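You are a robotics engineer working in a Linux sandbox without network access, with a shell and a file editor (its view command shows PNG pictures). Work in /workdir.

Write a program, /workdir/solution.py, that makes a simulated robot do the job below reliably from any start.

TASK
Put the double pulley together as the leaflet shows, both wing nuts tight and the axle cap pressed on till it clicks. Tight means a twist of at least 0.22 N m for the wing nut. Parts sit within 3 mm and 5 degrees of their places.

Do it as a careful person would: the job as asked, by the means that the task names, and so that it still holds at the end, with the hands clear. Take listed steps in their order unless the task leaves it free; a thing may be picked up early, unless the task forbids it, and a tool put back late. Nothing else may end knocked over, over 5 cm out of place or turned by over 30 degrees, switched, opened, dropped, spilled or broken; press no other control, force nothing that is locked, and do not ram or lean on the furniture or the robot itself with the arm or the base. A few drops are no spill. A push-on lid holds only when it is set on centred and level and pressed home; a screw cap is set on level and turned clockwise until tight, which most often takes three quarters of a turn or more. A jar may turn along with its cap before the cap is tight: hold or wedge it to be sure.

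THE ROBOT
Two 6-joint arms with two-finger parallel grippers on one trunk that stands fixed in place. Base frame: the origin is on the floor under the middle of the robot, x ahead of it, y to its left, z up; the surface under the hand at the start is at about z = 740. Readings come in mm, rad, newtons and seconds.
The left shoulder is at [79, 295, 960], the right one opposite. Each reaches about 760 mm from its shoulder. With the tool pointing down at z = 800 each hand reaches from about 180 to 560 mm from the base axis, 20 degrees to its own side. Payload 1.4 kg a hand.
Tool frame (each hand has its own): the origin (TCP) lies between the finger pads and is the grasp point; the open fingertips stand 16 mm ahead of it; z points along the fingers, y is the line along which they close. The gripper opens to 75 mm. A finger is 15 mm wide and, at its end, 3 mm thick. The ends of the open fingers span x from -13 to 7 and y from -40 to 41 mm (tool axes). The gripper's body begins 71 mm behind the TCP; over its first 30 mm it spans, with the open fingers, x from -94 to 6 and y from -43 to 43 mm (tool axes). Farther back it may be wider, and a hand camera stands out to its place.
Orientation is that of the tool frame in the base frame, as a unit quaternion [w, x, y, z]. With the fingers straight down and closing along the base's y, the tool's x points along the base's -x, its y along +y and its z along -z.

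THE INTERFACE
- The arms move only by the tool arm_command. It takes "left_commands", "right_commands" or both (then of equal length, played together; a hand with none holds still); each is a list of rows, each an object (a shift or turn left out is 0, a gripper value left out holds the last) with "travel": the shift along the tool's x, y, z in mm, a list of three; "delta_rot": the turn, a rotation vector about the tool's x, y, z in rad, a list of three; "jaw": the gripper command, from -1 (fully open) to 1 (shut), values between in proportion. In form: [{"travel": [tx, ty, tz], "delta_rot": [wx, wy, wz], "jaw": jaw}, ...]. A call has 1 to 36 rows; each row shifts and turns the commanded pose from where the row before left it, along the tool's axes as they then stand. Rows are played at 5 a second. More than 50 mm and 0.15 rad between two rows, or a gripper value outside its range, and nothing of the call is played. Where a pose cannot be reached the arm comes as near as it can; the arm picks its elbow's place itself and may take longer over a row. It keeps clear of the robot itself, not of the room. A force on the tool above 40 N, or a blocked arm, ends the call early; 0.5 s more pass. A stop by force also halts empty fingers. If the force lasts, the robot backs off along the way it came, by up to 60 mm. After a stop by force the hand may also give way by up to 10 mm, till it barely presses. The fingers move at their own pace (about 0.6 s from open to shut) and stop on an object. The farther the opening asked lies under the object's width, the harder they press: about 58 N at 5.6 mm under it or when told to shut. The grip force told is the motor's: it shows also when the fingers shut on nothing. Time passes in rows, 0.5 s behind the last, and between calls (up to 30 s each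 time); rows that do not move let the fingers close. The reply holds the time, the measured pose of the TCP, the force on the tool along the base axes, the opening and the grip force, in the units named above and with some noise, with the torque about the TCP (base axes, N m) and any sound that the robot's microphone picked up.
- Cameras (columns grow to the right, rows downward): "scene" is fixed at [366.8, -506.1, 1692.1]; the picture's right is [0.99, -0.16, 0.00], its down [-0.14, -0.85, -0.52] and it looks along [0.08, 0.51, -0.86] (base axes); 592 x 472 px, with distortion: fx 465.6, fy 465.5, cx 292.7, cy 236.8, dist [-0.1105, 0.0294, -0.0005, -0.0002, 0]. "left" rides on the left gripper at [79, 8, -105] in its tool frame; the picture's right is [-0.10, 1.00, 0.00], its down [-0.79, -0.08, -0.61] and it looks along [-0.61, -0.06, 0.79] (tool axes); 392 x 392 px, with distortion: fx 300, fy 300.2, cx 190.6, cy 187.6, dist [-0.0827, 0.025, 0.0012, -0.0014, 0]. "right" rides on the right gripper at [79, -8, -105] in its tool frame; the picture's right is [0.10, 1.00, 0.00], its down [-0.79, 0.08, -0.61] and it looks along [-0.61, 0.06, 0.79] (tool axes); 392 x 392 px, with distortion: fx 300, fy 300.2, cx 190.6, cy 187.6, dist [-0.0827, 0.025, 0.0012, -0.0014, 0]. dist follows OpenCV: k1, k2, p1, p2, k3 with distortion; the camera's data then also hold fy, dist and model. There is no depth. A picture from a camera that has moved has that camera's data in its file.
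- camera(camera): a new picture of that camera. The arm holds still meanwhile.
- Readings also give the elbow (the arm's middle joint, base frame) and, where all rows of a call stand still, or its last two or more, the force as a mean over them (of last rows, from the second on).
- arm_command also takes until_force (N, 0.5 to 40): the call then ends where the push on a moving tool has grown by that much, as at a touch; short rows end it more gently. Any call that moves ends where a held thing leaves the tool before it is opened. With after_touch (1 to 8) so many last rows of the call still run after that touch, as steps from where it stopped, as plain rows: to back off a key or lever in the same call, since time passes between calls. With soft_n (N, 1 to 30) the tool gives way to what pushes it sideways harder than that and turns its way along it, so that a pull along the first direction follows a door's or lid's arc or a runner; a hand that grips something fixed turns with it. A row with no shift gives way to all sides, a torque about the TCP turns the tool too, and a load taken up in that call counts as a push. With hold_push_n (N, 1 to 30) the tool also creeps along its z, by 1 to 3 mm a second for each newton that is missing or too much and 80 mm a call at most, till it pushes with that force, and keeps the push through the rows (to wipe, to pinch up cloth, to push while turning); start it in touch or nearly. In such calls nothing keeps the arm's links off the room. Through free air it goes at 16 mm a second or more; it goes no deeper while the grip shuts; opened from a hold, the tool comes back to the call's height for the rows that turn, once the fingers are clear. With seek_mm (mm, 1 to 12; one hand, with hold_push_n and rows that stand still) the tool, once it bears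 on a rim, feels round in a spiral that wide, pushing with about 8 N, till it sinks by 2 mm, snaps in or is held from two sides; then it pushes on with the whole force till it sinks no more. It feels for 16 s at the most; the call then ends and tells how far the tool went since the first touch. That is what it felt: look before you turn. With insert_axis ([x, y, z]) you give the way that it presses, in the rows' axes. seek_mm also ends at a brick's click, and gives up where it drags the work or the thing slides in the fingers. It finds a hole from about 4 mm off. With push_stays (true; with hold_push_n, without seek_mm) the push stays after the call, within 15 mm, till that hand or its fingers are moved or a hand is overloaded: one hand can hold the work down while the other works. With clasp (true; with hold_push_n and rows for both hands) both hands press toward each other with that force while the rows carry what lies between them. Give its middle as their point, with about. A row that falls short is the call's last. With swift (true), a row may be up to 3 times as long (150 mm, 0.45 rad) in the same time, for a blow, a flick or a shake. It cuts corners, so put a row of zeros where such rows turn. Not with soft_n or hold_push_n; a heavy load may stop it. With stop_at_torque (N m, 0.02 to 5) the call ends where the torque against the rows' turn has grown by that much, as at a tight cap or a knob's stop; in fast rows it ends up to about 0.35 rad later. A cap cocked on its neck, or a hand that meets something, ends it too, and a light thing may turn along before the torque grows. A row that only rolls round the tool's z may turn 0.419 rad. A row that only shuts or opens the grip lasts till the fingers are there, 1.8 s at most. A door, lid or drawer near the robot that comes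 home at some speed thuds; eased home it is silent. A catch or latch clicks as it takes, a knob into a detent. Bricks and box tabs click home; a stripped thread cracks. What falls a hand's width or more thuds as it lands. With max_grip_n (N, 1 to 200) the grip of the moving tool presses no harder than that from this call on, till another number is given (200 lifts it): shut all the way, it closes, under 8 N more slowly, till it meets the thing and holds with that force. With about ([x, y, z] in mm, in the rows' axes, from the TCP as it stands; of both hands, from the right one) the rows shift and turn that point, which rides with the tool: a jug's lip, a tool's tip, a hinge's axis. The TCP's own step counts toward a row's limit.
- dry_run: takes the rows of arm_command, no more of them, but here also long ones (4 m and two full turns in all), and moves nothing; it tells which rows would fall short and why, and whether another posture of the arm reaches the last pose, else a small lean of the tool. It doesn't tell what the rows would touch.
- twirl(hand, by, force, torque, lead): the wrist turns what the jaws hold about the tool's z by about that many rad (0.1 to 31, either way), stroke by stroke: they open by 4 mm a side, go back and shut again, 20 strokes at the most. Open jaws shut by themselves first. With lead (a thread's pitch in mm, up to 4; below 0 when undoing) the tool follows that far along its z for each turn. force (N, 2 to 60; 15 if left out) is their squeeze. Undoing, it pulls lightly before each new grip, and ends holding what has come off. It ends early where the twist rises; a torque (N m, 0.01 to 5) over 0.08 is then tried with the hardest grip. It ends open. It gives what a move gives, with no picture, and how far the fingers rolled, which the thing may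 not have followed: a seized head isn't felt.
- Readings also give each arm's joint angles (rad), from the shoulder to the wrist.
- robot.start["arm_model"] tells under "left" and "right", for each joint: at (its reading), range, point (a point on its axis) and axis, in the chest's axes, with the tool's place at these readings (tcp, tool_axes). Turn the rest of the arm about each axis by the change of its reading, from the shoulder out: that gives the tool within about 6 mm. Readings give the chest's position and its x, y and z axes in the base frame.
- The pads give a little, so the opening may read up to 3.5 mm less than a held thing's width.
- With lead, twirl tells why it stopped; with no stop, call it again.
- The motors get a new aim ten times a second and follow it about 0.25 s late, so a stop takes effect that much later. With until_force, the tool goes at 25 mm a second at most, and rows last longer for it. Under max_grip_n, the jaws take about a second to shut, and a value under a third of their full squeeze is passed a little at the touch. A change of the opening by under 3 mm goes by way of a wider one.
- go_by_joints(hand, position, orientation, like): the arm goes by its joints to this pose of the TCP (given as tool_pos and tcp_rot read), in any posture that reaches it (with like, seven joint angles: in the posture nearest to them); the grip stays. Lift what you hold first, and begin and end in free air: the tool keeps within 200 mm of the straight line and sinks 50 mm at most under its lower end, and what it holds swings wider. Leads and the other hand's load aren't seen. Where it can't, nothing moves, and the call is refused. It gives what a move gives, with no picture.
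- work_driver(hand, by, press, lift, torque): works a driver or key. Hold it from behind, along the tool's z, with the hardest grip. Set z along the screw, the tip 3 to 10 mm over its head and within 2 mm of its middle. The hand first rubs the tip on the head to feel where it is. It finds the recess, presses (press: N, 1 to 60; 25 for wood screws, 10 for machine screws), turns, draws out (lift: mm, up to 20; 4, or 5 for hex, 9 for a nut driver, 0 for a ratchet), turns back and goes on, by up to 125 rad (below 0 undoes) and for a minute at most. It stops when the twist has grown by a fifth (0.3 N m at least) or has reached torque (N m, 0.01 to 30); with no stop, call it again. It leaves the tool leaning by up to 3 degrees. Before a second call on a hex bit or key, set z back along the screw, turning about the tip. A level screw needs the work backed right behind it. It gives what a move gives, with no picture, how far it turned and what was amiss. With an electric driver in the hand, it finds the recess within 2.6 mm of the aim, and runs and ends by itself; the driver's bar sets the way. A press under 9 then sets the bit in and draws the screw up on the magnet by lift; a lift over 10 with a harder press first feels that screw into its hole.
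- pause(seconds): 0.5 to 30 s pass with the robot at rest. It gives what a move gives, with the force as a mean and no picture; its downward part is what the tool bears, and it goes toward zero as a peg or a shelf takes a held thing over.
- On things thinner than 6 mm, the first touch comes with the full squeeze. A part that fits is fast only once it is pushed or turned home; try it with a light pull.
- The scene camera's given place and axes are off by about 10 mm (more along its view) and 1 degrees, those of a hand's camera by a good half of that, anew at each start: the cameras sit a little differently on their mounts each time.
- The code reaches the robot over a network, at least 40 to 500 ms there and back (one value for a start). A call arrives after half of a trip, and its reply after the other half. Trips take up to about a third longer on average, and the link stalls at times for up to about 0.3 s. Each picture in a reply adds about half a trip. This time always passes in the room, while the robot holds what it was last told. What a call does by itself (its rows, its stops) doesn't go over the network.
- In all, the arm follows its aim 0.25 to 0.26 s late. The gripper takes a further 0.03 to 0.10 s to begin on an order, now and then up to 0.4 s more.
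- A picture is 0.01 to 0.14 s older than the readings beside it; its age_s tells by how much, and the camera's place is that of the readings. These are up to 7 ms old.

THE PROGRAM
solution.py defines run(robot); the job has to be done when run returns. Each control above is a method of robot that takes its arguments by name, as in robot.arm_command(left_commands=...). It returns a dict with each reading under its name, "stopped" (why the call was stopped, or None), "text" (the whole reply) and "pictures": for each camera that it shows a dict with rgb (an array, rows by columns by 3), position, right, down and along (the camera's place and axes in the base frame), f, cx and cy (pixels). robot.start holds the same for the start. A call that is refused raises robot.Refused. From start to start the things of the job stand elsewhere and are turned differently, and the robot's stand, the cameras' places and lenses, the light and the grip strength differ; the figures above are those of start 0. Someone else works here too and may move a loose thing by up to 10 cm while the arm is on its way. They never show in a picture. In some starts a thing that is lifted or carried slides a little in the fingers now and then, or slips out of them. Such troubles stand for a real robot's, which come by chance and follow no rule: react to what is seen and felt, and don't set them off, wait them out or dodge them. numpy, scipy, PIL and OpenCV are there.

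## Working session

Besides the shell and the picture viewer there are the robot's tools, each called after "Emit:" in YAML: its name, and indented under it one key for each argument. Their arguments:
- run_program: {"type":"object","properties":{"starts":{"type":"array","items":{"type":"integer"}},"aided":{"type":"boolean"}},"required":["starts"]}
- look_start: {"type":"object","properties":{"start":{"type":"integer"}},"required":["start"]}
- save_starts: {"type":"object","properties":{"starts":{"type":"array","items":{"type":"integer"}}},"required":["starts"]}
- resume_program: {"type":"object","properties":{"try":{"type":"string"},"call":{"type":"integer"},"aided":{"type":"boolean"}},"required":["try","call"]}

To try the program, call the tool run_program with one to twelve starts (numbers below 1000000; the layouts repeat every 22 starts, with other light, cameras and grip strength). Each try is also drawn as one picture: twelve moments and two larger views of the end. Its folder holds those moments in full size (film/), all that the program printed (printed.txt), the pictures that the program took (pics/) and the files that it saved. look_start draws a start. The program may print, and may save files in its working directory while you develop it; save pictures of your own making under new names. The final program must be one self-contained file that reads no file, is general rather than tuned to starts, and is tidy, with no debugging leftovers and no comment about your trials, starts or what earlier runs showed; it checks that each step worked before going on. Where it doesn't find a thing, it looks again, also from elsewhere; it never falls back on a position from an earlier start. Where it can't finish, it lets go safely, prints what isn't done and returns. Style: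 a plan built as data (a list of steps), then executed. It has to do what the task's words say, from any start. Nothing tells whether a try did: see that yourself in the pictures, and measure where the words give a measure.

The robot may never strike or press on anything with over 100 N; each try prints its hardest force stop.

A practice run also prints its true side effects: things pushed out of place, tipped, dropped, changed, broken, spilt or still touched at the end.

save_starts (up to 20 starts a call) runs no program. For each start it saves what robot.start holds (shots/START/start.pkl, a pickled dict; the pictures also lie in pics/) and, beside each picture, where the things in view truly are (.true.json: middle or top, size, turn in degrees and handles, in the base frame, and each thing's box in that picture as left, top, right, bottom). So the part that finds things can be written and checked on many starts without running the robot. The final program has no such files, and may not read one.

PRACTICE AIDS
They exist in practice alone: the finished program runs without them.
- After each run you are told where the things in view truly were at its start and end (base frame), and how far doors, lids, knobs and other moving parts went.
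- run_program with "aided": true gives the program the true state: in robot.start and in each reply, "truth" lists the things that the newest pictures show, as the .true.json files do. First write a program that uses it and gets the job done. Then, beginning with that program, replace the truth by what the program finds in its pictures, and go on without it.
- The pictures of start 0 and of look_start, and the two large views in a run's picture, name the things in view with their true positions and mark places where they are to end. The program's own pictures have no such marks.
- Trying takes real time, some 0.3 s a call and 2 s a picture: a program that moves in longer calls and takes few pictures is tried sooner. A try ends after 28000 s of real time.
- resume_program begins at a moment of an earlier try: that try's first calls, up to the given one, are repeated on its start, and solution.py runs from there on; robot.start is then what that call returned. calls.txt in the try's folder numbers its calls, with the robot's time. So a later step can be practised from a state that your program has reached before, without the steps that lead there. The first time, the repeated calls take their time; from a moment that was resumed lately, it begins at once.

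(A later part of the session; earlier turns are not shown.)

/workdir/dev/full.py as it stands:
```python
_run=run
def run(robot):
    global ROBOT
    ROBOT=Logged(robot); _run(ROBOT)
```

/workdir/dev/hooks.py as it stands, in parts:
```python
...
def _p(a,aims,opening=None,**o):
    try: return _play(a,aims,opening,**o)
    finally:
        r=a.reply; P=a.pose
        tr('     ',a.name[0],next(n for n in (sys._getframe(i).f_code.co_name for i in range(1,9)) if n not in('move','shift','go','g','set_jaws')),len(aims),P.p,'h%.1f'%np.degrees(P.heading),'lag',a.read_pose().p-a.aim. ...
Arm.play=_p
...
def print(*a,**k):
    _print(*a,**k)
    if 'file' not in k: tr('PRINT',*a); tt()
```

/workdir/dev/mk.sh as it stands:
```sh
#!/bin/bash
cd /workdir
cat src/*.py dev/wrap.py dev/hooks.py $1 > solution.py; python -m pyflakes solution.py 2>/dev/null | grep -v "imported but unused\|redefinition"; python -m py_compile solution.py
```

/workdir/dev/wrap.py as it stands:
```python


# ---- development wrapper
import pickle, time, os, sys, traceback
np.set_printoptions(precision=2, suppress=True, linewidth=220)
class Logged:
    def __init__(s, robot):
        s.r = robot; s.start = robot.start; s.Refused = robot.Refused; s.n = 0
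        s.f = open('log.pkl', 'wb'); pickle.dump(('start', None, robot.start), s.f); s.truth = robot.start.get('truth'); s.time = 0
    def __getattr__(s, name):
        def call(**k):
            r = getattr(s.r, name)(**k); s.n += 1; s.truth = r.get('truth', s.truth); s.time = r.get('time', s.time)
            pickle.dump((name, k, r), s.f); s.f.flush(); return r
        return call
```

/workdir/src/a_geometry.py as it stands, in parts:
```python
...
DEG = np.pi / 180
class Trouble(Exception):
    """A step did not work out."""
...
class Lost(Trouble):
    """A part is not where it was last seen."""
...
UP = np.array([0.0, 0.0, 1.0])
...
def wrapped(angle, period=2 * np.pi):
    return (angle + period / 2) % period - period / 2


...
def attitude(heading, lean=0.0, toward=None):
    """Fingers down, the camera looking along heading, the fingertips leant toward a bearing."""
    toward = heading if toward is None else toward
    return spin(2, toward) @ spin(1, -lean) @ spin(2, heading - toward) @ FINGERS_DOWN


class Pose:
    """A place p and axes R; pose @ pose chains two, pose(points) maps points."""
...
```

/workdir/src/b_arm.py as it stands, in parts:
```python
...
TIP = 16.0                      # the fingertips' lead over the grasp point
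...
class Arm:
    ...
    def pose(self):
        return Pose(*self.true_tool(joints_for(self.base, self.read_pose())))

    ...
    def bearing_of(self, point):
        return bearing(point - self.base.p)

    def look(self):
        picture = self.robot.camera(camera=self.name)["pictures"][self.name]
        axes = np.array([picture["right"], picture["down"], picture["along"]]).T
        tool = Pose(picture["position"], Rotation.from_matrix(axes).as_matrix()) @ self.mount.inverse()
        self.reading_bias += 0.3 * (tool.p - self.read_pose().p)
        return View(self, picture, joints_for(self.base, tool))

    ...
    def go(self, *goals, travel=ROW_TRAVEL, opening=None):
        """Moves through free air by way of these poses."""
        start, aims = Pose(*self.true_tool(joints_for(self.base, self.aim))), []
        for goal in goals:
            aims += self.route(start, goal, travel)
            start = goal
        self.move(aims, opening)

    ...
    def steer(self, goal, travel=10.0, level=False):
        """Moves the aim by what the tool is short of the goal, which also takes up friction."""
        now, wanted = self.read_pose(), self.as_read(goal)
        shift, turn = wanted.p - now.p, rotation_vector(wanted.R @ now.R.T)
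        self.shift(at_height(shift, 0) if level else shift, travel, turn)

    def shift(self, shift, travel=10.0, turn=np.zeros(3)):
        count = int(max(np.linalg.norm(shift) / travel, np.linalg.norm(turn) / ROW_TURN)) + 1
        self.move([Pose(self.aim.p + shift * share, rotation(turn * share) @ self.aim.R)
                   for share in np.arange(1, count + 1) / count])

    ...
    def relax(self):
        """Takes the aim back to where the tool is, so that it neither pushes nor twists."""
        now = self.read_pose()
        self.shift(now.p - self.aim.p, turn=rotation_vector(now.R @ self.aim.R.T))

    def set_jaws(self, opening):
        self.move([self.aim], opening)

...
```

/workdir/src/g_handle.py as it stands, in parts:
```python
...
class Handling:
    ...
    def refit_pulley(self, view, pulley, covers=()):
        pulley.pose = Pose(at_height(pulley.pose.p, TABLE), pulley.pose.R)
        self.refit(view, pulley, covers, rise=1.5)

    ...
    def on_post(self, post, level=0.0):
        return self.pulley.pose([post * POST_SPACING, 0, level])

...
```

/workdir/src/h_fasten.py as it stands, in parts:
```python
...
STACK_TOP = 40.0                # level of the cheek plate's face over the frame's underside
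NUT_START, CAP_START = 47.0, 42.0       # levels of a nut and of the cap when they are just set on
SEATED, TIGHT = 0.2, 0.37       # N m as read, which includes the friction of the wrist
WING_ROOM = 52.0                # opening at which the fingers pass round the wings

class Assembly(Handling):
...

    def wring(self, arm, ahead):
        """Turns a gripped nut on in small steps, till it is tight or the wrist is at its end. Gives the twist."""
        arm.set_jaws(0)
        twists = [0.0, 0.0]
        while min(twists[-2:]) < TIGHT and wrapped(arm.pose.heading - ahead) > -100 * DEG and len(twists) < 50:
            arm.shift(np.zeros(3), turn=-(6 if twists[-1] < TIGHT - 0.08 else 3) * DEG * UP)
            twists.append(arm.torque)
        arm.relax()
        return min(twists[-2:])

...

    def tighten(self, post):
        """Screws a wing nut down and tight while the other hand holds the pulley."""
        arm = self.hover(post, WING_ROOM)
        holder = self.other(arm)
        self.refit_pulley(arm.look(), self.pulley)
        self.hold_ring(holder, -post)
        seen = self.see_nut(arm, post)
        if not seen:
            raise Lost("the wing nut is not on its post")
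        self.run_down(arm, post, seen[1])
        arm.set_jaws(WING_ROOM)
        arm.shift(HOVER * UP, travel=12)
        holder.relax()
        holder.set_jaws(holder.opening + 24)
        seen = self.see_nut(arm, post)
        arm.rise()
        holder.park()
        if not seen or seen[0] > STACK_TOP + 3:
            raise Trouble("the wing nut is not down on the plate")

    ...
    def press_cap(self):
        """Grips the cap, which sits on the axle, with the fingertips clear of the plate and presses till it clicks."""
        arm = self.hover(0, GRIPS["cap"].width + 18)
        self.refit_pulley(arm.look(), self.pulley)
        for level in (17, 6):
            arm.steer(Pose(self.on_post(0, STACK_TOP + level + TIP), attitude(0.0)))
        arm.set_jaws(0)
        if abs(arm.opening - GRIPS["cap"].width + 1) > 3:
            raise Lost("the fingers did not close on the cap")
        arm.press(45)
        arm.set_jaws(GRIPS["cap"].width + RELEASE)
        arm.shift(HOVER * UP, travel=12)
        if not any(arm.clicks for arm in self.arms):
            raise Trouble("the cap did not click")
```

View /workdir/runs/017_start4/film.png

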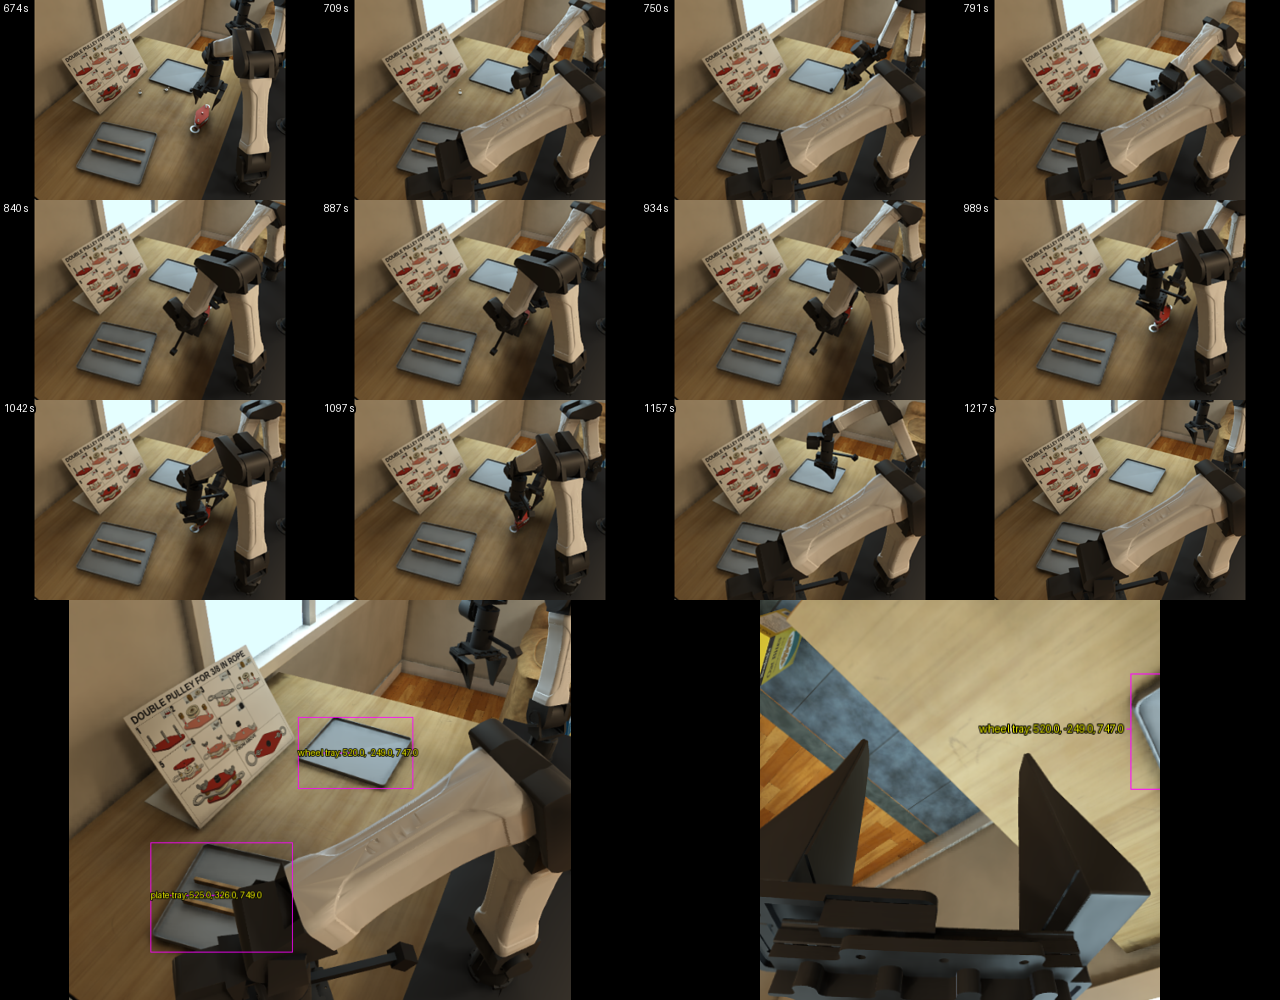

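```bash
cd /workdir; grep -E "^\[(10[89]|11[0-9]|12[0-9]|16[6-9]|17[0-9]|18[0-9]|190|13[789]|14[01]) " runs/017_start4/trace.txt | cut -c1-125; grep TRUTH runs/017_start4/trace.txt | tail -1 | cut -c1-400
```

```text
[108 916s]       r <genexpr> 10 [280.52 -44.14 800.84] h-219.6 lag [-0.78 -3.18 -0.76] F [ 0.7  0.2 -0.3] Mz -0.01 w 51.8  
[109 920s]       r <genexpr> 14 [276.58 -40.24 800.44] h-39.7 lag [-4.83  0.79 -1.12] F [ 0.1  1.2 -0.3] Mz 0.04 w 14.8  
[110 923s]       r <genexpr> 10 [280.23 -44.94 800.28] h-220.0 lag [-1.07 -3.99 -1.35] F [ 0.1 -0.1 -0.2] Mz 0.05 w 51.8  
[111 929s]       r <genexpr> 14 [273.52 -40.38 799.82] h-21.9 lag [0. 0. 0.] F [-0.6  0.8  0.9] Mz 0.01 w 13.9 stopped in row
[111 929s] wring 0.8636867712334821
[112 930s]       r <genexpr> 2 [273.81 -40.35 799.84] h-22.1 lag [0.3 0.  0. ] F [ 0.6 -0.3 -0.4] Mz 0.0 w 13.9  
[113 932s]       r <genexpr> 2 [274.72 -40.23 799.99] h-25.4 lag [1.3 0.1 0.3] F [-0.3  0.1 -0.2] Mz 0.23 w 14.0  
[114 933s]       r <genexpr> 2 [273.63 -39.61 800.16] h-31.0 lag [0.3 0.7 0.7] F [0.7 0.5 0.3] Mz 0.22 w 14.0  
[115 934s]       r <genexpr> 2 [273.22 -39.33 800.14] h-37.1 lag [0.  0.9 0.9] F [-0.1 -1.4  0.8] Mz 0.29 w 14.0  
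[116 936s]       r <genexpr> 2 [272.53 -38.68 800.41] h-39.8 lag [-0.7  1.6  1.3] F [0.8 0.4 0. ] Mz 0.36 w 14.0  
[117 937s]       r <genexpr> 2 [273.25 -38.61 799.98] h-42.9 lag [0.1 1.6 1. ] F [0.6 0.1 1.2] Mz 0.25 w 14.0  
[118 938s]       r <genexpr> 2 [273.11 -38.04 799.91] h-48.9 lag [0.  2.1 1.1] F [ 0.  -1.3  1.9] Mz 0.28 w 14.0  
[119 939s]       r <genexpr> 2 [273.54 -38.06 799.86] h-54.8 lag [0.5 2.  1.3] F [2.1 0.5 1.6] Mz 0.28 w 14.0  
[120 941s]       r <genexpr> 2 [273.44 -38.55 800.19] h-54.4 lag [-0.1 -0.5  0.3] F [-0.5  0.9 -1.1] Mz 0.06 w 14.0  
[121 944s]       r <genexpr> 10 [282.61 -42.44 800.55] h-234.4 lag [ 1.3  -1.51 -1.06] F [0.  0.4 0.3] Mz -0.01 w 52.0  
[121 944s] wring 0.8636867712334821
[122 946s]       r <genexpr> 2 [281.14 -44.63 800.52] h-234.1 lag [-0.2  -3.71 -1.16] F [ 0.9 -1.1 -0.3] Mz 0.09 w 14.0  
[123 947s]       r <genexpr> 2 [281.32 -45.45 800.5 ] h-237.3 lag [ 0.   -4.51 -1.26] F [ 0.3 -1.5 -1.2] Mz 0.3 w 14.0  
[124 948s]       r <genexpr> 2 [280.98 -45.26 801.16] h-240.1 lag [-0.4  -4.31 -0.76] F [-0.6 -2.   0. ] Mz 0.37 w 14.0  
[125 949s]       r <genexpr> 2 [280.19 -45.31 801.44] h-243.2 lag [-1.2  -4.31 -0.56] F [-0.4 -1.7  0. ] Mz 0.38 w 14.0  
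[126 951s]       r <genexpr> 2 [280.2  -45.   801.44] h-242.7 lag [0.  0.3 0. ] F [ 0.2 -1.1 -0.2] Mz 0.1 w 14.0  
[127 952s]       r <genexpr> 2 [280.37 -45.57 801.56] h-242.7 lag [ 0.2 -0.3  0.1] F [ 0.5 -0.8  0.2] Mz -0.02 w 52.0  
[128 954s]       r <genexpr> 4 [280.08 -46.   831.16] h-242.6 lag [ 0.  -1.1 -2.4] F [ 0.5 -0.4 -0.7] Mz 0.04 w 52.0  
[129 955s]       l <genexpr> 2 [294.1   97.73 763.05] h-96.4 lag [-1.1 -1.   0.1] F [ 1.6 -0.6 -1.3] Mz 0.02 w 41.0  
[137 981s]    fit frame [285.     9.29 740.  ] 82.8 d [0.  0.3 0. ] 0.4 s=0.51
[137 981s] hold_ring -1
[138 989s]       r <genexpr> 29 [278.66 -72.25 803.9 ] h82.5 lag [ 3.97 -0.04  2.61] F [-0.2 -0.5  0.6] Mz -0.03 w 52.0  
[139 991s]       r <genexpr> 5 [274.45 -72.35 772.84] h83.2 lag [ 3.71 -0.04  2.12] F [0.7 0.  1. ] Mz 0.0 w 52.0  
[140 992s]       r <genexpr> 3 [273.89 -72.93 760.29] h82.9 lag [ 2.9  -0.63  1.11] F [-0.2  0.5  1. ] Mz 0.0 w 52.0  
[141 994s]       r <genexpr> 2 [273.69 -72.39 760.78] h83.1 lag [ 2.7  -0.13  1.61] F [-0.2 -0.4  0. ] Mz -0.02 w 27.1  
[166 1078s]       l <genexpr> 10 [285.96  58.14 799.85] h43.8 lag [-5.1  -0.99 -0.3 ] F [ 0.1 -0.8  0.2] Mz -0.01 w 52.0  
[167 1082s]       l <genexpr> 14 [290.65  63.12 799.09] h-134.9 lag [-0.39  3.98 -1.13] F [2.5 1.  0.3] Mz 0.09 w 14.0  
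[168 1086s]       l <genexpr> 10 [285.67  58.14 799.45] h44.8 lag [-5.4  -0.98 -0.69] F [ 0.  -1.2 -0.3] Mz 0.0 w 52.0  
[169 1089s]       l <genexpr> 14 [286.43  61.83 799.79] h-19.0 lag [0. 0. 0.] F [0.8 0.8 0.9] Mz -0.05 w 14.0 stopped in row 
[169 1089s] wring -0.8061867827281499
[170 1090s]       l <genexpr> 2 [286.34  62.03 799.68] h-19.1 lag [-0.1  0.2 -0.1] F [0.3 0.1 0.1] Mz -0.02 w 14.0  
[171 1092s]       l <genexpr> 2 [285.33  62.34 799.87] h-22.3 lag [-1.1  0.5  0.1] F [-1.1  0.8 -0.5] Mz 0.19 w 14.0  
[172 1093s]       l <genexpr> 2 [286.02  62.46 799.97] h-27.8 lag [-0.4  0.6  0.2] F [-0.3  0.2 -0.1] Mz 0.25 w 14.0  
[173 1094s]       l <genexpr> 2 [286.32  62.88 800.05] h-33.6 lag [-0.1  1.   0.3] F [-0.3  1.5 -0.3] Mz 0.26 w 14.0  
[174 1096s]       l <genexpr> 2 [286.62  63.21 800.04] h-39.8 lag [0.2 1.3 0.3] F [2.1 3.  0.3] Mz 0.25 w 14.0  
[175 1097s]       l <genexpr> 2 [286.82  63.54 799.95] h-45.1 lag [0.4 1.6 0.2] F [ 0.2  1.3 -0.3] Mz 0.29 w 14.0  
[176 1098s]       l <genexpr> 2 [287.12  63.35 800.44] h-48.3 lag [0.7 1.4 0.7] F [-0.7  0.5 -0.1] Mz 0.32 w 14.0  
[177 1100s]       l <genexpr> 2 [287.81  63.38 800.45] h-51.3 lag [1.4 1.4 0.7] F [1.1 0.9 0.9] Mz 0.34 w 14.0  
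[178 1101s]       l <genexpr> 2 [287.82  63.49 800.34] h-54.2 lag [1.4 1.5 0.6] F [ 0.5  1.  -0.7] Mz 0.33 w 14.0  
[179 1102s]       l <genexpr> 2 [288.32  63.51 800.35] h-57.2 lag [1.9 1.5 0.6] F [-0.6  1.6  0.7] Mz 0.34 w 14.0  
[180 1103s]       l <genexpr> 2 [288.42  63.33 800.25] h-60.1 lag [2.  1.3 0.5] F [1.5 2.5 0.9] Mz 0.34 w 14.0  
[181 1105s]       l <genexpr> 2 [289.03  63.85 800.65] h-63.1 lag [2.6 1.8 0.9] F [-0.8  2.9  0.4] Mz 0.33 w 14.0  
[182 1106s]       l <genexpr> 2 [289.23  63.66 800.65] h-65.7 lag [2.8 1.6 0.9] F [0.3 3.5 0. ] Mz 0.32 w 14.0  
[183 1107s]       l <genexpr> 2 [290.03  63.7  800.17] h-68.7 lag [3.6 1.6 0.4] F [1.3 1.3 0. ] Mz 0.39 w 14.0  
[184 1108s]       l <genexpr> 2 [290.63  63.43 800.38] h-71.7 lag [4.2 1.3 0.6] F [1.6 2.8 0.3] Mz 0.36 w 14.0  
[185 1110s]       l <genexpr> 2 [292.72  62.68 800.41] h-74.4 lag [6.3 0.5 0.6] F [2.9 2.7 0.4] Mz 0.56 w 14.2  
[186 1111s]       l <genexpr> 2 [294.52  62.11 800.33] h-76.7 lag [ 8.1 -0.1  0.5] F [4.2 0.9 1.3] Mz 0.68 w 14.2  
[187 1112s]       l <genexpr> 2 [295.91  61.52 799.93] h-75.7 lag [ 1.4 -0.6 -0.4] F [ 0.8  0.  -0.5] Mz 0.23 w 14.0  
[188 1114s]       l <genexpr> 2 [294.81  62.13 799.24] h-75.9 lag [ 0.3  0.  -1.1] F [ 0.2  0.5 -0.6] Mz 0.03 w 52.0  
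[189 1115s]       l <genexpr> 4 [293.65  62.59 829.16] h-76.0 lag [-0.8  0.9 -3.2] F [-0.2  0.3 -0.6] Mz 0.04 w 52.0  
[190 1117s]       r <genexpr> 2 [271.87 -72.28 760.97] h82.4 lag [-1.8  0.1  0. ] F [-0.3  0.8 -0.8] Mz -0.01 w 27.0  
[234 1209s] TRUTH [('pulley fr', [289.0, 8.0], 78.0, [740.0, 792.0]), ('pulley wh', [289.0, 8.0], -153.0, [762.0, 775.0]), ('cheek pla', [290.0, 8.0], 79.0, [776.0, 780.0]), ('eye plate', [291.0, 16.0], -101.0, [758.0, 762.0]), ('pulley wh', [289.0, 8.0], -6.0, [744.0, 757.0]), ('wing nut', [280.0, -41.0], -44.0, [780.0, 800.0]), ('wing nut', [299.0, 57.0], 126.0, [780.0, 800.0]), ('axle cap', [28
```

```bash
cd /workdir; python - <<'E'
def sub(f,a,b,n=1):
    s=open(f).read(); assert s.count(a)>=1,(f,a); open(f,'w').write(s.replace(a,b) if n==0 else s.replace(a,b,n))
f='src/h_fasten.py'
sub(f,'''SEATED, TIGHT = 0.2, 0.37       # N m as read, which includes the friction of the wrist
''','''SEATED, TIGHT = 0.12, 0.28      # N m, beyond what the wrist reads while the nut runs freely
''')
s=open(f).read(); a=s.index('    def wring('); b=s.index('    def tighten(')
s=s[:a]+'''    def wring(self, arm, ahead, idle):
        """Turns a gripped nut on in small steps, till it is tight or the wrist is at its end. Gives the twist."""
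        arm.set_jaws(0)
        twists, twist = [0.0, 0.0], 0.0
        while twist < TIGHT and wrapped(arm.pose.heading - ahead) > -100 * DEG and len(twists) < 50:
            arm.shift(np.zeros(3), turn=-(6 if twists[-1] < TIGHT - 0.07 else 3) * DEG * UP)
            twists.append(arm.torque - idle)
            twist = max(np.mean(twists[-3:]), twists[-1] - 0.12)
        arm.relax()
        return twist

    def run_down(self, arm, post, wings):
        """Turns a nut clockwise, half a turn for each grip, till it is tight."""
        centre = self.on_post(post, STACK_TOP + 4 + TIP)
        ahead, twist, idling = arm.bearing_of(centre), 0.0, [0.06]
        start = ahead + 10 * DEG + wrapped(wings - ahead - 10 * DEG, np.pi)
        arm.go(Pose(centre + 25 * UP, attitude(start)))
        arm.steer(Pose(centre, attitude(start)))
        for _ in range(20):
            if twist < SEATED and arm.twist(centre, start, ahead - 90 * DEG, 0, 0.28, stop_at_torque=0.33):
                idling.append(arm.torque)
            else:
                twist = self.wring(arm, ahead, max(np.median(idling), 0.04))
            if twist >= TIGHT:
                return
            if arm.opening < 10:
                raise Lost("the fingers did not close on the wing nut")
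            end = ahead + wrapped(arm.pose.heading - ahead)
            start = end + np.pi
            arm.twist(centre, end, start, WING_ROOM, 0.4)
        raise Trouble("the wing nut does not get tight")

'''+s[b:]
s=s.replace('''            raise Trouble("the cap did not click")
''','''            raise Trouble("the cap did not click")
        self.refit_pulley(arm.look(), self.pulley)
''')
open(f,'w').write(s)
sub('dev/hooks.py',"next(n for n in (sys._getframe(i).f_code.co_name for i in range(1,9)) if n not in('move','shift','go','g','set_jaws'))","[f.name for f in traceback.extract_stack(limit=8) if f.name not in('move','shift','go','g','set_jaws','_p')][-1]")
sub('dev/hooks.py',"if 'sound' in l.lower() or 'click' in l or 'reach' in l or 'heard' in l]","if 'reach' in l or 'heard' in l]")
E
cat > dev/sum.py <<'E'
import sys,glob,re
for d in sorted(glob.glob(f'/workdir/runs/{sys.argv[1]}_*'),key=lambda d:int(d.split('start')[-1])):
    T=open(d+'/trace.txt').read().split('\n'); taps=[]; real=''
    for l in T:
        if '] find_post' in l: taps.append(0)
        if '] line_up' in l and taps: taps[-1]+=1
        m=re.search(r'real (\d+)',l); real=m.group(1) if m else real
    print('==',d.split('/')[-1],T[-2][:14],'real',real,'taps',*taps,'| heard',*[re.sub(r".*heard: ([a-z, ]+).*",r'\1',l) for l in T if 'heard' in l])
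    for l in T:
        if 'PRINT' in l: print('   ',l[:210].replace('PRINT ',''))
    p=open(d+'/printed.txt').read()
    if 'Traceback' in p: print(p[-500:])
E
dev/mk.sh dev/full.py
```

```text
(no output)
```

Emit:
run_program:
  starts: [0,1,3,5,6,8,10,11,12,13,14,17]
  aided: true

```text
start 0: the program ran to its end; ended at 870 s after 568 calls; force stops 0; side effects: none; picture: runs/018_start0/film.png
truly, at the start (base frame, mm): pulley frame middle [412.0, 30.0, 766.0], turned -177.0 degrees; pulley wheel middle [523.0, -76.0, 750.0], turned 42.0 degrees; cheek plate middle [552.0, 434.0, 760.0], turned -102.0 degrees; eye plate middle [450.0, 457.0, 760.0], turned -102.0 degrees; brass spacer middle [403.0, -255.0, 751.0], turned 84.0 degrees; brass spacer middle [536.0, 76.0, 747.0], turned -2.0 degrees; pulley wheel middle [436.0, -58.0, 750.0], turned -102.0 degrees; brass spacer middle [727.0, -213.0, 747.0], turned 64.0 degrees; brass spacer middle [429.0, -331.0, 747.0], turned -45.0 degrees; wing nut middle [522.0, 9.0, 750.0], turned -27.0 degrees; wing nut middle [420.0, -130.0, 754.0], turned -161.0 degrees; axle cap middle [585.0, 237.0, 747.0], turned -179.0 degrees; plate tray middle [503.0, 441.0, 749.0], turned -102.0 degrees; wheel tray middle [518.0, -147.0, 747.0], turned -90.0 degrees
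truly, at the end (base frame, mm): pulley frame middle [291.0, 1.0, 766.0], turned -89.0 degrees; pulley wheel middle [460.0, -111.0, 770.0], turned 65.0 degrees; cheek plate middle [552.0, 434.0, 760.0], turned -102.0 degrees; eye plate middle [450.0, 457.0, 760.0], turned -102.0 degrees; brass spacer middle [355.0, -178.0, 784.0], turned 91.0 degrees; pulley wheel middle [398.0, -138.0, 779.0], turned -97.0 degrees; brass spacer middle [727.0, -213.0, 747.0], turned 64.0 degrees; brass spacer middle [429.0, -331.0, 747.0], turned -45.0 degrees; wing nut middle [341.0, -105.0, 794.0], turned 124.0 degrees; axle cap middle [585.0, 237.0, 747.0], turned -179.0 degrees; plate tray middle [503.0, 441.0, 749.0], turned -102.0 degrees
Trying to put a lower spacer on the second post: no good hold was found on the spacer.
Trying to put a lower spacer on the second post: the spacer is not where it was.
Trying to put a lower spacer on the second post: the frame is nowhere to be seen.
Trying to put a lower spacer on the second post: the frame is nowhere to be seen.
Trying to put a lower spacer on the second post: the frame is nowhere to be seen.
Not done: put a lower spacer on the second post; put the lower wheel on the axle; lay the eye plate on; put an upper spacer on the first post; put an upper spacer on the second post; put the upper wheel on the axle; lay the cheek plate on; start a wing nut on the first post; start a wing nut on the second post; tighten the first wing nut; tighten the second wing nut; set the cap on the axle; press the cap till it clicks.

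start 1: the program ran to its end; ended at 1677 s after 1103 calls; force stops 0; side effects: none; picture: runs/018_start1/film.png
truly, at the start (base frame, mm): pulley frame middle [430.0, 90.0, 766.0], turned -16.0 degrees; pulley wheel middle [360.0, -68.0, 746.0], turned 76.0 degrees; cheek plate middle [566.0, 342.0, 760.0], turned -69.0 degrees; eye plate middle [467.0, 305.0, 760.0], turned -69.0 degrees; brass spacer middle [426.0, -8.0, 747.0], turned -149.0 degrees; brass spacer middle [526.0, -82.0, 747.0], turned 0.0 degrees; pulley wheel middle [468.0, -173.0, 750.0], turned 87.0 degrees; brass spacer middle [420.0, -83.0, 747.0], turned 114.0 degrees; brass spacer middle [404.0, -260.0, 751.0], turned -174.0 degrees; wing nut middle [632.0, -40.0, 750.0], turned -44.0 degrees; wing nut middle [507.0, -399.0, 750.0], turned 8.0 degrees; axle cap middle [570.0, -182.0, 751.0], turned -141.0 degrees; plate tray middle [520.0, 320.0, 749.0], turned -69.0 degrees; wheel tray middle [518.0, -247.0, 747.0], turned -90.0 degrees
truly, at the end (base frame, mm): pulley frame middle [291.0, 8.0, 766.0], turned -94.0 degrees; cheek plate middle [291.0, 8.0, 778.0], turned -94.0 degrees; eye plate middle [292.0, 16.0, 760.0], turned -93.0 degrees; wing nut middle [294.0, 58.0, 790.0], turned -125.0 degrees; wing nut middle [259.0, -45.0, 752.0], turned -3.0 degrees; axle cap middle [570.0, -182.0, 751.0], turned -142.0 degrees; plate tray middle [520.0, 320.0, 749.0], turned -69.0 degrees; wheel tray middle [518.0, -247.0, 747.0], turned -90.0 degrees; blue tray middle [413.0, 833.0, 755.0], turned -90.0 degrees
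Trying to put a lower spacer on the first post: the spacer is not where it was.
Trying to tighten the second wing nut: the fingers did not close on the wing nut.
Trying to tighten the second wing nut: the fingers did not close on the wing nut.
Trying to tighten the second wing nut: the fingers did not close on the wing nut.
Trying to tighten the second wing nut: the fingers did not close on the wing nut.
Trying to tighten the second wing nut: the fingers did not close on the wing nut.
Not done: tighten the second wing nut; set the cap on the axle; press the cap till it clicks.

start 3: the program ran to its end; ended at 1444 s after 893 calls; force stops 0; side effects: none; picture: runs/018_start3/film.png
truly, at the start (base frame, mm): pulley frame middle [449.0, -83.0, 766.0], turned -1.0 degrees; pulley wheel middle [585.0, -316.0, 750.0], turned -71.0 degrees; cheek plate middle [538.0, 224.0, 760.0], turned -79.0 degrees; eye plate middle [435.0, 205.0, 760.0], turned -79.0 degrees; brass spacer middle [565.0, -512.0, 747.0], turned 127.0 degrees; brass spacer middle [678.0, -333.0, 747.0], turned -179.0 degrees; pulley wheel middle [577.0, -412.0, 750.0], turned 154.0 degrees; brass spacer middle [462.0, -250.0, 751.0], turned -96.0 degrees; brass spacer middle [373.0, -184.0, 747.0], turned -9.0 degrees; wing nut middle [665.0, 1.0, 750.0], turned 60.0 degrees; wing nut middle [518.0, -169.0, 750.0], turned 116.0 degrees; axle cap middle [616.0, -510.0, 747.0], turned 4.0 degrees; plate tray middle [490.0, 210.0, 749.0], turned -79.0 degrees; wheel tray middle [516.0, -342.0, 747.0], turned -89.0 degrees
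truly, at the end (base frame, mm): pulley frame middle [288.0, 3.0, 766.0], turned 91.0 degrees; cheek plate middle [538.0, 224.0, 760.0], turned -79.0 degrees; eye plate middle [288.0, 11.0, 760.0], turned -89.0 degrees; brass spacer middle [429.0, -160.0, 747.0], turned 178.0 degrees; brass spacer middle [289.0, -47.0, 769.0], turned -175.0 degrees; pulley wheel middle [580.0, -411.0, 750.0], turned 153.0 degrees; wing nut middle [665.0, 1.0, 750.0], turned 60.0 degrees; wing nut middle [518.0, -169.0, 750.0], turned 116.0 degrees; axle cap middle [616.0, -510.0, 747.0], turned 4.0 degrees; blue tray middle [413.0, 733.0, 755.0], turned -90.0 degrees; wheel tray middle [520.0, -340.0, 747.0], turned -90.0 degrees; plate tray middle [490.0, 210.0, 749.0], turned -79.0 degrees
Trying to put an upper spacer on the first post: the spacer is not where it was.
Trying to put an upper spacer on the second post: the spacer is not where it was.
Trying to put an upper spacer on the second post: the spacer is not where it was.
Trying to put an upper spacer on the second post: the spacer is not where it was.
Trying to put an upper spacer on the second post: the spacer is not where it was.
Trying to put an upper spacer on the second post: the spacer is not where it was.
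Not done: put an upper spacer on the second post; put the upper wheel on the axle; lay the cheek plate on; start a wing nut on the first post; start a wing nut on the second post; tighten the first wing nut; tighten the second wing nut; set the cap on the axle; press the cap till it clicks.

start 5: the program ran to its end; ended at 1591 s after 1017 calls; force stops 0; side effects: none; picture: runs/018_start5/film.png
truly, at the start (base frame, mm): pulley frame middle [357.0, 177.0, 766.0], turned -5.0 degrees; pulley wheel middle [643.0, 194.0, 746.0], turned -97.0 degrees; cheek plate middle [535.0, 404.0, 760.0], turned -78.0 degrees; eye plate middle [432.0, 383.0, 760.0], turned -78.0 degrees; brass spacer middle [539.0, -246.0, 751.0], turned 13.0 degrees; brass spacer middle [645.0, 8.0, 747.0], turned 102.0 degrees; pulley wheel middle [481.0, 73.0, 746.0], turned 120.0 degrees; brass spacer middle [678.0, -139.0, 747.0], turned -64.0 degrees; brass spacer middle [235.0, -158.0, 747.0], turned -31.0 degrees; wing nut middle [334.0, 14.0, 750.0], turned 49.0 degrees; wing nut middle [465.0, -160.0, 754.0], turned 106.0 degrees; axle cap middle [525.0, -316.0, 747.0], turned -52.0 degrees; plate tray middle [487.0, 389.0, 749.0], turned -78.0 degrees; wheel tray middle [518.0, -147.0, 747.0], turned -90.0 degrees
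truly, at the end (base frame, mm): pulley frame middle [292.0, -3.0, 766.0], turned -98.0 degrees; pulley wheel middle [292.0, -3.0, 768.0], turned -93.0 degrees; cheek plate middle [292.0, -2.0, 778.0], turned -97.0 degrees; eye plate middle [293.0, 5.0, 760.0], turned -97.0 degrees; pulley wheel middle [292.0, -3.0, 750.0], turned 52.0 degrees; wing nut middle [285.0, -52.0, 790.0], turned -32.0 degrees; wing nut middle [303.0, 12.0, 787.0], turned -56.0 degrees; axle cap middle [525.0, -316.0, 747.0], turned -52.0 degrees; plate tray middle [487.0, 389.0, 749.0], turned -78.0 degrees
Trying to tighten the second wing nut: the fingers did not close on the wing nut.
Trying to tighten the second wing nut: the fingers did not close on the wing nut.
Trying to tighten the second wing nut: the fingers did not close on the wing nut.
Trying to tighten the second wing nut: the fingers did not close on the wing nut.
Trying to tighten the second wing nut: the fingers did not close on the wing nut.
Not done: tighten the second wing nut; set the cap on the axle; press the cap till it clicks.

start 6: the program ran to its end; ended at 1441 s after 746 calls; force stops 0; side effects: none; picture: runs/018_start6/film.png
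truly, at the start (base frame, mm): pulley frame middle [529.0, 136.0, 766.0], turned -19.0 degrees; pulley wheel middle [586.0, -205.0, 750.0], turned 91.0 degrees; cheek plate middle [558.0, 383.0, 760.0], turned -92.0 degrees; eye plate middle [453.0, 388.0, 760.0], turned -92.0 degrees; brass spacer middle [649.0, 27.0, 747.0], turned -43.0 degrees; brass spacer middle [640.0, 73.0, 747.0], turned 71.0 degrees; pulley wheel middle [410.0, 33.0, 746.0], turned 35.0 degrees; brass spacer middle [482.0, -407.0, 747.0], turned -122.0 degrees; brass spacer middle [684.0, -167.0, 747.0], turned 0.0 degrees; wing nut middle [359.0, 212.0, 750.0], turned -170.0 degrees; wing nut middle [441.0, -60.0, 750.0], turned -175.0 degrees; axle cap middle [696.0, -256.0, 747.0], turned 81.0 degrees; wheel tray middle [498.0, -215.0, 747.0], turned -87.0 degrees; plate tray middle [508.0, 381.0, 749.0], turned -92.0 degrees
truly, at the end (base frame, mm): pulley frame middle [288.0, 3.0, 766.0], turned -94.0 degrees; pulley wheel middle [288.0, 3.0, 768.0], turned 77.0 degrees; cheek plate middle [289.0, 3.0, 778.0], turned 86.0 degrees; eye plate middle [289.0, 10.0, 760.0], turned -93.0 degrees; pulley wheel middle [288.0, 3.0, 750.0], turned -38.0 degrees; wing nut middle [292.0, 53.0, 790.0], turned 60.0 degrees; wing nut middle [285.0, -47.0, 790.0], turned 137.0 degrees; axle cap middle [288.0, 3.0, 789.0], turned 87.0 degrees; plate tray middle [508.0, 381.0, 749.0], turned -92.0 degrees; wheel tray middle [498.0, -215.0, 747.0], turned -87.0 degrees
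Trying to put a lower spacer on the first post: the spacer is not where it was.
The pulley is put together, its wing nuts are tight and its cap has clicked.

start 8: the program ran to its end; ended at 1719 s after 910 calls; force stops 0; side effects: none; picture: runs/018_start8/film.png
truly, at the start (base frame, mm): pulley frame middle [417.0, 67.0, 766.0], turned 76.0 degrees; pulley wheel middle [344.0, -112.0, 746.0], turned 167.0 degrees; cheek plate middle [548.0, 334.0, 760.0], turned -76.0 degrees; eye plate middle [446.0, 309.0, 760.0], turned -76.0 degrees; brass spacer middle [502.0, 3.0, 747.0], turned 69.0 degrees; brass spacer middle [510.0, -81.0, 747.0], turned -130.0 degrees; pulley wheel middle [617.0, -347.0, 750.0], turned 134.0 degrees; brass spacer middle [328.0, 20.0, 747.0], turned 29.0 degrees; brass spacer middle [512.0, -242.0, 751.0], turned -40.0 degrees; wing nut middle [518.0, 61.0, 750.0], turned 168.0 degrees; wing nut middle [332.0, -240.0, 750.0], turned -115.0 degrees; axle cap middle [429.0, -327.0, 751.0], turned -128.0 degrees; wheel tray middle [537.0, -285.0, 747.0], turned -82.0 degrees; plate tray middle [501.0, 318.0, 749.0], turned -76.0 degrees
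truly, at the end (base frame, mm): pulley frame middle [292.0, 1.0, 766.0], turned 80.0 degrees; cheek plate middle [292.0, 1.0, 778.0], turned -99.0 degrees; eye plate middle [294.0, 8.0, 760.0], turned -99.0 degrees; brass spacer middle [300.0, 50.0, 769.0], turned 107.0 degrees; pulley wheel middle [292.0, 1.0, 768.0], turned 147.0 degrees; wing nut middle [301.0, 50.0, 790.0], turned 55.0 degrees; wing nut middle [284.0, -49.0, 790.0], turned 132.0 degrees; axle cap middle [292.0, 1.0, 788.0], turned -148.0 degrees; plate tray middle [501.0, 318.0, 749.0], turned -76.0 degrees; wheel tray middle [538.0, -286.0, 747.0], turned -82.0 degrees
Trying to put an upper spacer on the first post: the spacer is not where it was.
Trying to start a wing nut on the first post: the wing nut is not where it was.
The pulley is put together, its wing nuts are tight and its cap has clicked.

start 10: the program ran to its end; ended at 1937 s after 1086 calls; force stops 0; side effects: none; picture: runs/018_start10/film.png
truly, at the start (base frame, mm): pulley frame middle [613.0, -49.0, 766.0], turned 54.0 degrees; pulley wheel middle [350.0, -198.0, 746.0], turned -4.0 degrees; cheek plate middle [561.0, 195.0, 760.0], turned -104.0 degrees; eye plate middle [460.0, 222.0, 760.0], turned -104.0 degrees; brass spacer middle [704.0, -475.0, 747.0], turned 147.0 degrees; brass spacer middle [406.0, -312.0, 751.0], turned 68.0 degrees; pulley wheel middle [446.0, -186.0, 746.0], turned 16.0 degrees; brass spacer middle [563.0, -177.0, 747.0], turned 157.0 degrees; brass spacer middle [627.0, -182.0, 747.0], turned -86.0 degrees; wing nut middle [489.0, -46.0, 750.0], turned 148.0 degrees; wing nut middle [431.0, -40.0, 750.0], turned 113.0 degrees; axle cap middle [411.0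, -529.0, 747.0], turned -48.0 degrees; wheel tray middle [518.0, -347.0, 747.0], turned -90.0 degrees; plate tray middle [512.0, 203.0, 749.0], turned -104.0 degrees
truly, at the end (base frame, mm): pulley frame middle [292.0, 4.0, 766.0], turned 91.0 degrees; cheek plate middle [561.0, 195.0, 760.0], turned -104.0 degrees; eye plate middle [292.0, -4.0, 760.0], turned 91.0 degrees; brass spacer middle [704.0, -475.0, 747.0], turned 147.0 degrees; pulley wheel middle [446.0, -186.0, 746.0], turned 16.0 degrees; brass spacer middle [370.0, -178.0, 747.0], turned -83.0 degrees; wing nut middle [489.0, -46.0, 750.0], turned 148.0 degrees; wing nut middle [431.0, -40.0, 750.0], turned 113.0 degrees; axle cap middle [411.0, -529.0, 747.0], turned -48.0 degrees; blue tray middle [413.0, 733.0, 755.0], turned -90.0 degrees; wheel tray middle [518.0, -346.0, 747.0], turned -90.0 degrees; plate tray middle [512.0, 203.0, 749.0], turned -104.0 degrees
Trying to put a lower spacer on the first post: the spacer is not where it was.
Trying to put a lower spacer on the first post: the spacer is not where it was.
Trying to put a lower spacer on the second post: the spacer is not where it was.
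Trying to put an upper spacer on the first post: the spacer is not where it was.
Trying to put an upper spacer on the first post: the spacer is not where it was.
Trying to put an upper spacer on the first post: the spacer is not where it was.
Trying to put an upper spacer on the first post: the spacer is not where it was.
Trying to put an upper spacer on the first post: the spacer is not where it was.
Not done: put an upper spacer on the first post; put an upper spacer on the second post; put the upper wheel on the axle; lay the cheek plate on; start a wing nut on the first post; start a wing nut on the second post; tighten the first wing nut; tighten the second wing nut; set the cap on the axle; press the cap till it clicks.

start 11: the program ran to its end; ended at 1489 s after 717 calls; force stops 0; side effects: none; picture: runs/018_start11/film.png
truly, at the start (base frame, mm): pulley frame middle [655.0, -128.0, 766.0], turned 97.0 degrees; pulley wheel middle [563.0, -26.0, 746.0], turned 5.0 degrees; cheek plate middle [539.0, 230.0, 760.0], turned -84.0 degrees; eye plate middle [435.0, 221.0, 760.0], turned -84.0 degrees; brass spacer middle [333.0, -125.0, 747.0], turned 134.0 degrees; brass spacer middle [537.0, -116.0, 747.0], turned -107.0 degrees; pulley wheel middle [499.0, -268.0, 750.0], turned -49.0 degrees; brass spacer middle [412.0, -434.0, 751.0], turned 104.0 degrees; brass spacer middle [484.0, -152.0, 747.0], turned -55.0 degrees; wing nut middle [406.0, -102.0, 750.0], turned 83.0 degrees; wing nut middle [409.0, -214.0, 750.0], turned -25.0 degrees; axle cap middle [556.0, -175.0, 747.0], turned -80.0 degrees; plate tray middle [490.0, 221.0, 749.0], turned -84.0 degrees; wheel tray middle [503.0, -354.0, 747.0], turned -88.0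 degrees
truly, at the end (base frame, mm): pulley frame middle [282.0, -6.0, 766.0], turned 85.0 degrees; pulley wheel middle [282.0, -5.0, 750.0], turned 80.0 degrees; cheek plate middle [282.0, -5.0, 778.0], turned -95.0 degrees; eye plate middle [282.0, 2.0, 760.0], turned -95.0 degrees; brass spacer middle [278.0, -55.0, 769.0], turned -29.0 degrees; pulley wheel middle [282.0, -6.0, 768.0], turned 15.0 degrees; wing nut middle [277.0, -55.0, 790.0], turned -35.0 degrees; wing nut middle [287.0, 44.0, 790.0], turned -31.0 degrees; axle cap middle [282.0, -6.0, 788.0], turned 166.0 degrees; wheel tray middle [506.0, -352.0, 747.0], turned -89.0 degrees; plate tray middle [490.0, 221.0, 749.0], turned -84.0 degrees
Trying to put a lower spacer on the second post: the spacer is not where it was.
The pulley is put together, its wing nuts are tight and its cap has clicked.

start 12: the program ran to its end; ended at 1939 s after 1239 calls; force stops 0; side effects: none; picture: runs/018_start12/film.png
truly, at the start (base frame, mm): pulley frame middle [410.0, 89.0, 766.0], turned 55.0 degrees; pulley wheel middle [574.0, 152.0, 746.0], turned 90.0 degrees; cheek plate middle [607.0, 364.0, 760.0], turned -114.0 degrees; eye plate middle [512.0, 408.0, 760.0], turned -114.0 degrees; brass spacer middle [732.0, -155.0, 747.0], turned -143.0 degrees; brass spacer middle [444.0, -350.0, 747.0], turned -27.0 degrees; pulley wheel middle [656.0, -43.0, 746.0], turned 81.0 degrees; brass spacer middle [652.0, 66.0, 747.0], turned -160.0 degrees; brass spacer middle [580.0, 98.0, 747.0], turned -78.0 degrees; wing nut middle [515.0, -303.0, 754.0], turned -180.0 degrees; wing nut middle [544.0, -168.0, 754.0], turned 174.0 degrees; axle cap middle [543.0, -357.0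, 747.0], turned 68.0 degrees; plate tray middle [560.0, 380.0, 749.0], turned -114.0 degrees
truly, at the end (base frame, mm): 
Trying to put an upper spacer on the first post: the spacer is not where it was.
Trying to start a wing nut on the second post: it slipped out of the right hand.
Trying to start a wing nut on the second post: the wing nut is not where it was.
Trying to tighten the first wing nut: the fingers did not close on the wing nut.
Trying to tighten the first wing nut: the fingers did not close on the wing nut.
Trying to tighten the first wing nut: the fingers did not close on the wing nut.
Trying to tighten the first wing nut: the fingers did not close on the wing nut.
Trying to tighten the first wing nut: the fingers did not close on the wing nut.
Not done: tighten the first wing nut; tighten the second wing nut; set the cap on the axle; press the cap till it clicks.

start 13: the program ran to its end; ended at 1169 s after 706 calls; force stops 0; side effects: none; picture: runs/018_start13/film.png
truly, at the start (base frame, mm): pulley frame middle [621.0, -10.0, 766.0], turned 12.0 degrees; pulley wheel middle [304.0, -400.0, 746.0], turned 45.0 degrees; cheek plate middle [549.0, 202.0, 760.0], turned -88.0 degrees; eye plate middle [444.0, 199.0, 760.0], turned -88.0 degrees; brass spacer middle [606.0, -427.0, 751.0], turned 139.0 degrees; brass spacer middle [444.0, -395.0, 751.0], turned 35.0 degrees; pulley wheel middle [517.0, -438.0, 750.0], turned -78.0 degrees; brass spacer middle [670.0, -234.0, 747.0], turned -101.0 degrees; brass spacer middle [428.0, -190.0, 747.0], turned 141.0 degrees; wing nut middle [460.0, -447.0, 754.0], turned -86.0 degrees; wing nut middle [613.0, -184.0, 750.0], turned 116.0 degrees; axle cap middle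 [429.0, -315.0, 751.0], turned 68.0 degrees; wheel tray middle [518.0, -347.0, 747.0], turned -90.0 degrees; plate tray middle [499.0, 196.0, 749.0], turned -88.0 degrees
truly, at the end (base frame, mm): pulley frame middle [279.0, 7.0, 766.0], turned 78.0 degrees; pulley wheel middle [279.0, 7.0, 750.0], turned 164.0 degrees; cheek plate middle [279.0, 7.0, 778.0], turned 79.0 degrees; eye plate middle [281.0, 14.0, 760.0], turned -101.0 degrees; pulley wheel middle [279.0, 7.0, 768.0], turned 6.0 degrees; wing nut middle [269.0, -42.0, 790.0], turned -38.0 degrees; wing nut middle [290.0, 56.0, 790.0], turned 148.0 degrees; axle cap middle [279.0, 7.0, 788.0], turned 59.0 degrees; blue tray middle [413.0, 733.0, 755.0], turned -90.0 degrees; wheel tray middle [523.0, -346.0, 747.0], turned -89.0 degrees; plate tray middle [499.0, 196.0, 749.0], turned -88.0 degrees
The pulley is put together, its wing nuts are tight and its cap has clicked.

start 14: the program ran to its end; ended at 1749 s after 961 calls; force stops 0; side effects: none; picture: runs/018_start14/film.png
truly, at the start (base frame, mm): pulley frame middle [357.0, -109.0, 766.0], turned -176.0 degrees; pulley wheel middle [509.0, -370.0, 750.0], turned -50.0 degrees; cheek plate middle [535.0, 248.0, 760.0], turned -94.0 degrees; eye plate middle [430.0, 256.0, 760.0], turned -94.0 degrees; brass spacer middle [642.0, -150.0, 747.0], turned -81.0 degrees; brass spacer middle [642.0, -52.0, 747.0], turned -51.0 degrees; pulley wheel middle [433.0, -352.0, 750.0], turned -96.0 degrees; brass spacer middle [591.0, -44.0, 747.0], turned 26.0 degrees; brass spacer middle [617.0, -416.0, 751.0], turned -99.0 degrees; wing nut middle [542.0, 20.0, 750.0], turned -110.0 degrees; wing nut middle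 [524.0, -218.0, 750.0], turned -164.0 degrees; axle cap middle [499.0, -9.0, 747.0], turned -21.0 degrees; plate tray middle [484.0, 247.0, 749.0], turned -94.0 degrees; wheel tray middle [520.0, -392.0, 747.0], turned -105.0 degrees
truly, at the end (base frame, mm): pulley frame middle [296.0, 0.0, 766.0], turned -90.0 degrees; pulley wheel middle [296.0, 0.0, 768.0], turned -40.0 degrees; cheek plate middle [296.0, 0.0, 778.0], turned 90.0 degrees; eye plate middle [296.0, 7.0, 760.0], turned -90.0 degrees; brass spacer middle [296.0, -50.0, 769.0], turned -103.0 degrees; pulley wheel middle [296.0, 0.0, 750.0], turned 4.0 degrees; brass spacer middle [297.0, -50.0, 751.0], turned -4.0 degrees; wing nut middle [296.0, -50.0, 790.0], turned 148.0 degrees; wing nut middle [326.0, 50.0, 752.0], turned -180.0 degrees; axle cap middle [499.0, -9.0, 747.0], turned -21.0 degrees; wheel tray middle [521.0, -392.0, 747.0], turned -105.0 degrees; blue tray middle [413.0, 733.0, 755.0], turned -90.0 degrees; plate tray middle [484.0, 247.0, 749.0], turned -94.0 degrees
Trying to tighten the second wing nut: the fingers did not close on the wing nut.
Trying to tighten the second wing nut: the fingers did not close on the wing nut.
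Trying to tighten the second wing nut: the fingers did not close on the wing nut.
Trying to tighten the second wing nut: the fingers did not close on the wing nut.
Trying to tighten the second wing nut: the fingers did not close on the wing nut.
Not done: tighten the second wing nut; set the cap on the axle; press the cap till it clicks.

start 17: the program ran to its end; ended at 1638 s after 970 calls; force stops 0; side effects: none; picture: runs/018_start17/film.png
truly, at the start (base frame, mm): pulley frame middle [336.0, 63.0, 766.0], turned 6.0 degrees; pulley wheel middle [617.0, -182.0, 750.0], turned 54.0 degrees; cheek plate middle [555.0, 325.0, 760.0], turned -88.0 degrees; eye plate middle [450.0, 323.0, 760.0], turned -88.0 degrees; brass spacer middle [471.0, -42.0, 747.0], turned 133.0 degrees; brass spacer middle [458.0, 2.0, 747.0], turned -44.0 degrees; pulley wheel middle [363.0, -69.0, 746.0], turned 159.0 degrees; brass spacer middle [721.0, -197.0, 747.0], turned -108.0 degrees; brass spacer middle [556.0, -36.0, 747.0], turned -102.0 degrees; wing nut middle [476.0, 84.0, 750.0], turned -147.0 degrees; wing nut middle [450.0, -225.0, 754.0], turned 91.0 degrees; axle cap middle [676.0, -355.0, 747.0], turned -163.0 degrees; plate tray middle [505.0, 319.0, 749.0], turned -88.0 degrees; wheel tray middle [518.0, -247.0, 747.0], turned -90.0 degrees
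truly, at the end (base frame, mm): pulley frame middle [291.0, 0.0, 766.0], turned -92.0 degrees; pulley wheel middle [291.0, 0.0, 768.0], turned 42.0 degrees; cheek plate middle [291.0, 0.0, 778.0], turned -92.0 degrees; eye plate middle [291.0, 7.0, 760.0], turned -92.0 degrees; pulley wheel middle [291.0, 0.0, 750.0], turned -131.0 degrees; wing nut middle [289.0, -50.0, 790.0], turned 57.0 degrees; wing nut middle [279.0, 24.0, 790.0], turned 69.0 degrees; axle cap middle [676.0, -355.0, 747.0], turned -163.0 degrees; plate tray middle [505.0, 319.0, 749.0], turned -88.0 degrees; wheel tray middle [521.0, -246.0, 747.0], turned -90.0 degrees; blue tray middle [413.0, 833.0, 755.0], turned -90.0 degrees
Trying to tighten the second wing nut: the fingers did not close on the wing nut.
Trying to tighten the second wing nut: the fingers did not close on the wing nut.
Trying to tighten the second wing nut: the fingers did not close on the wing nut.
Trying to tighten the second wing nut: the fingers did not close on the wing nut.
Trying to tighten the second wing nut: the fingers did not close on the wing nut.
Not done: tighten the second wing nut; set the cap on the axle; press the cap till it clicks.
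```

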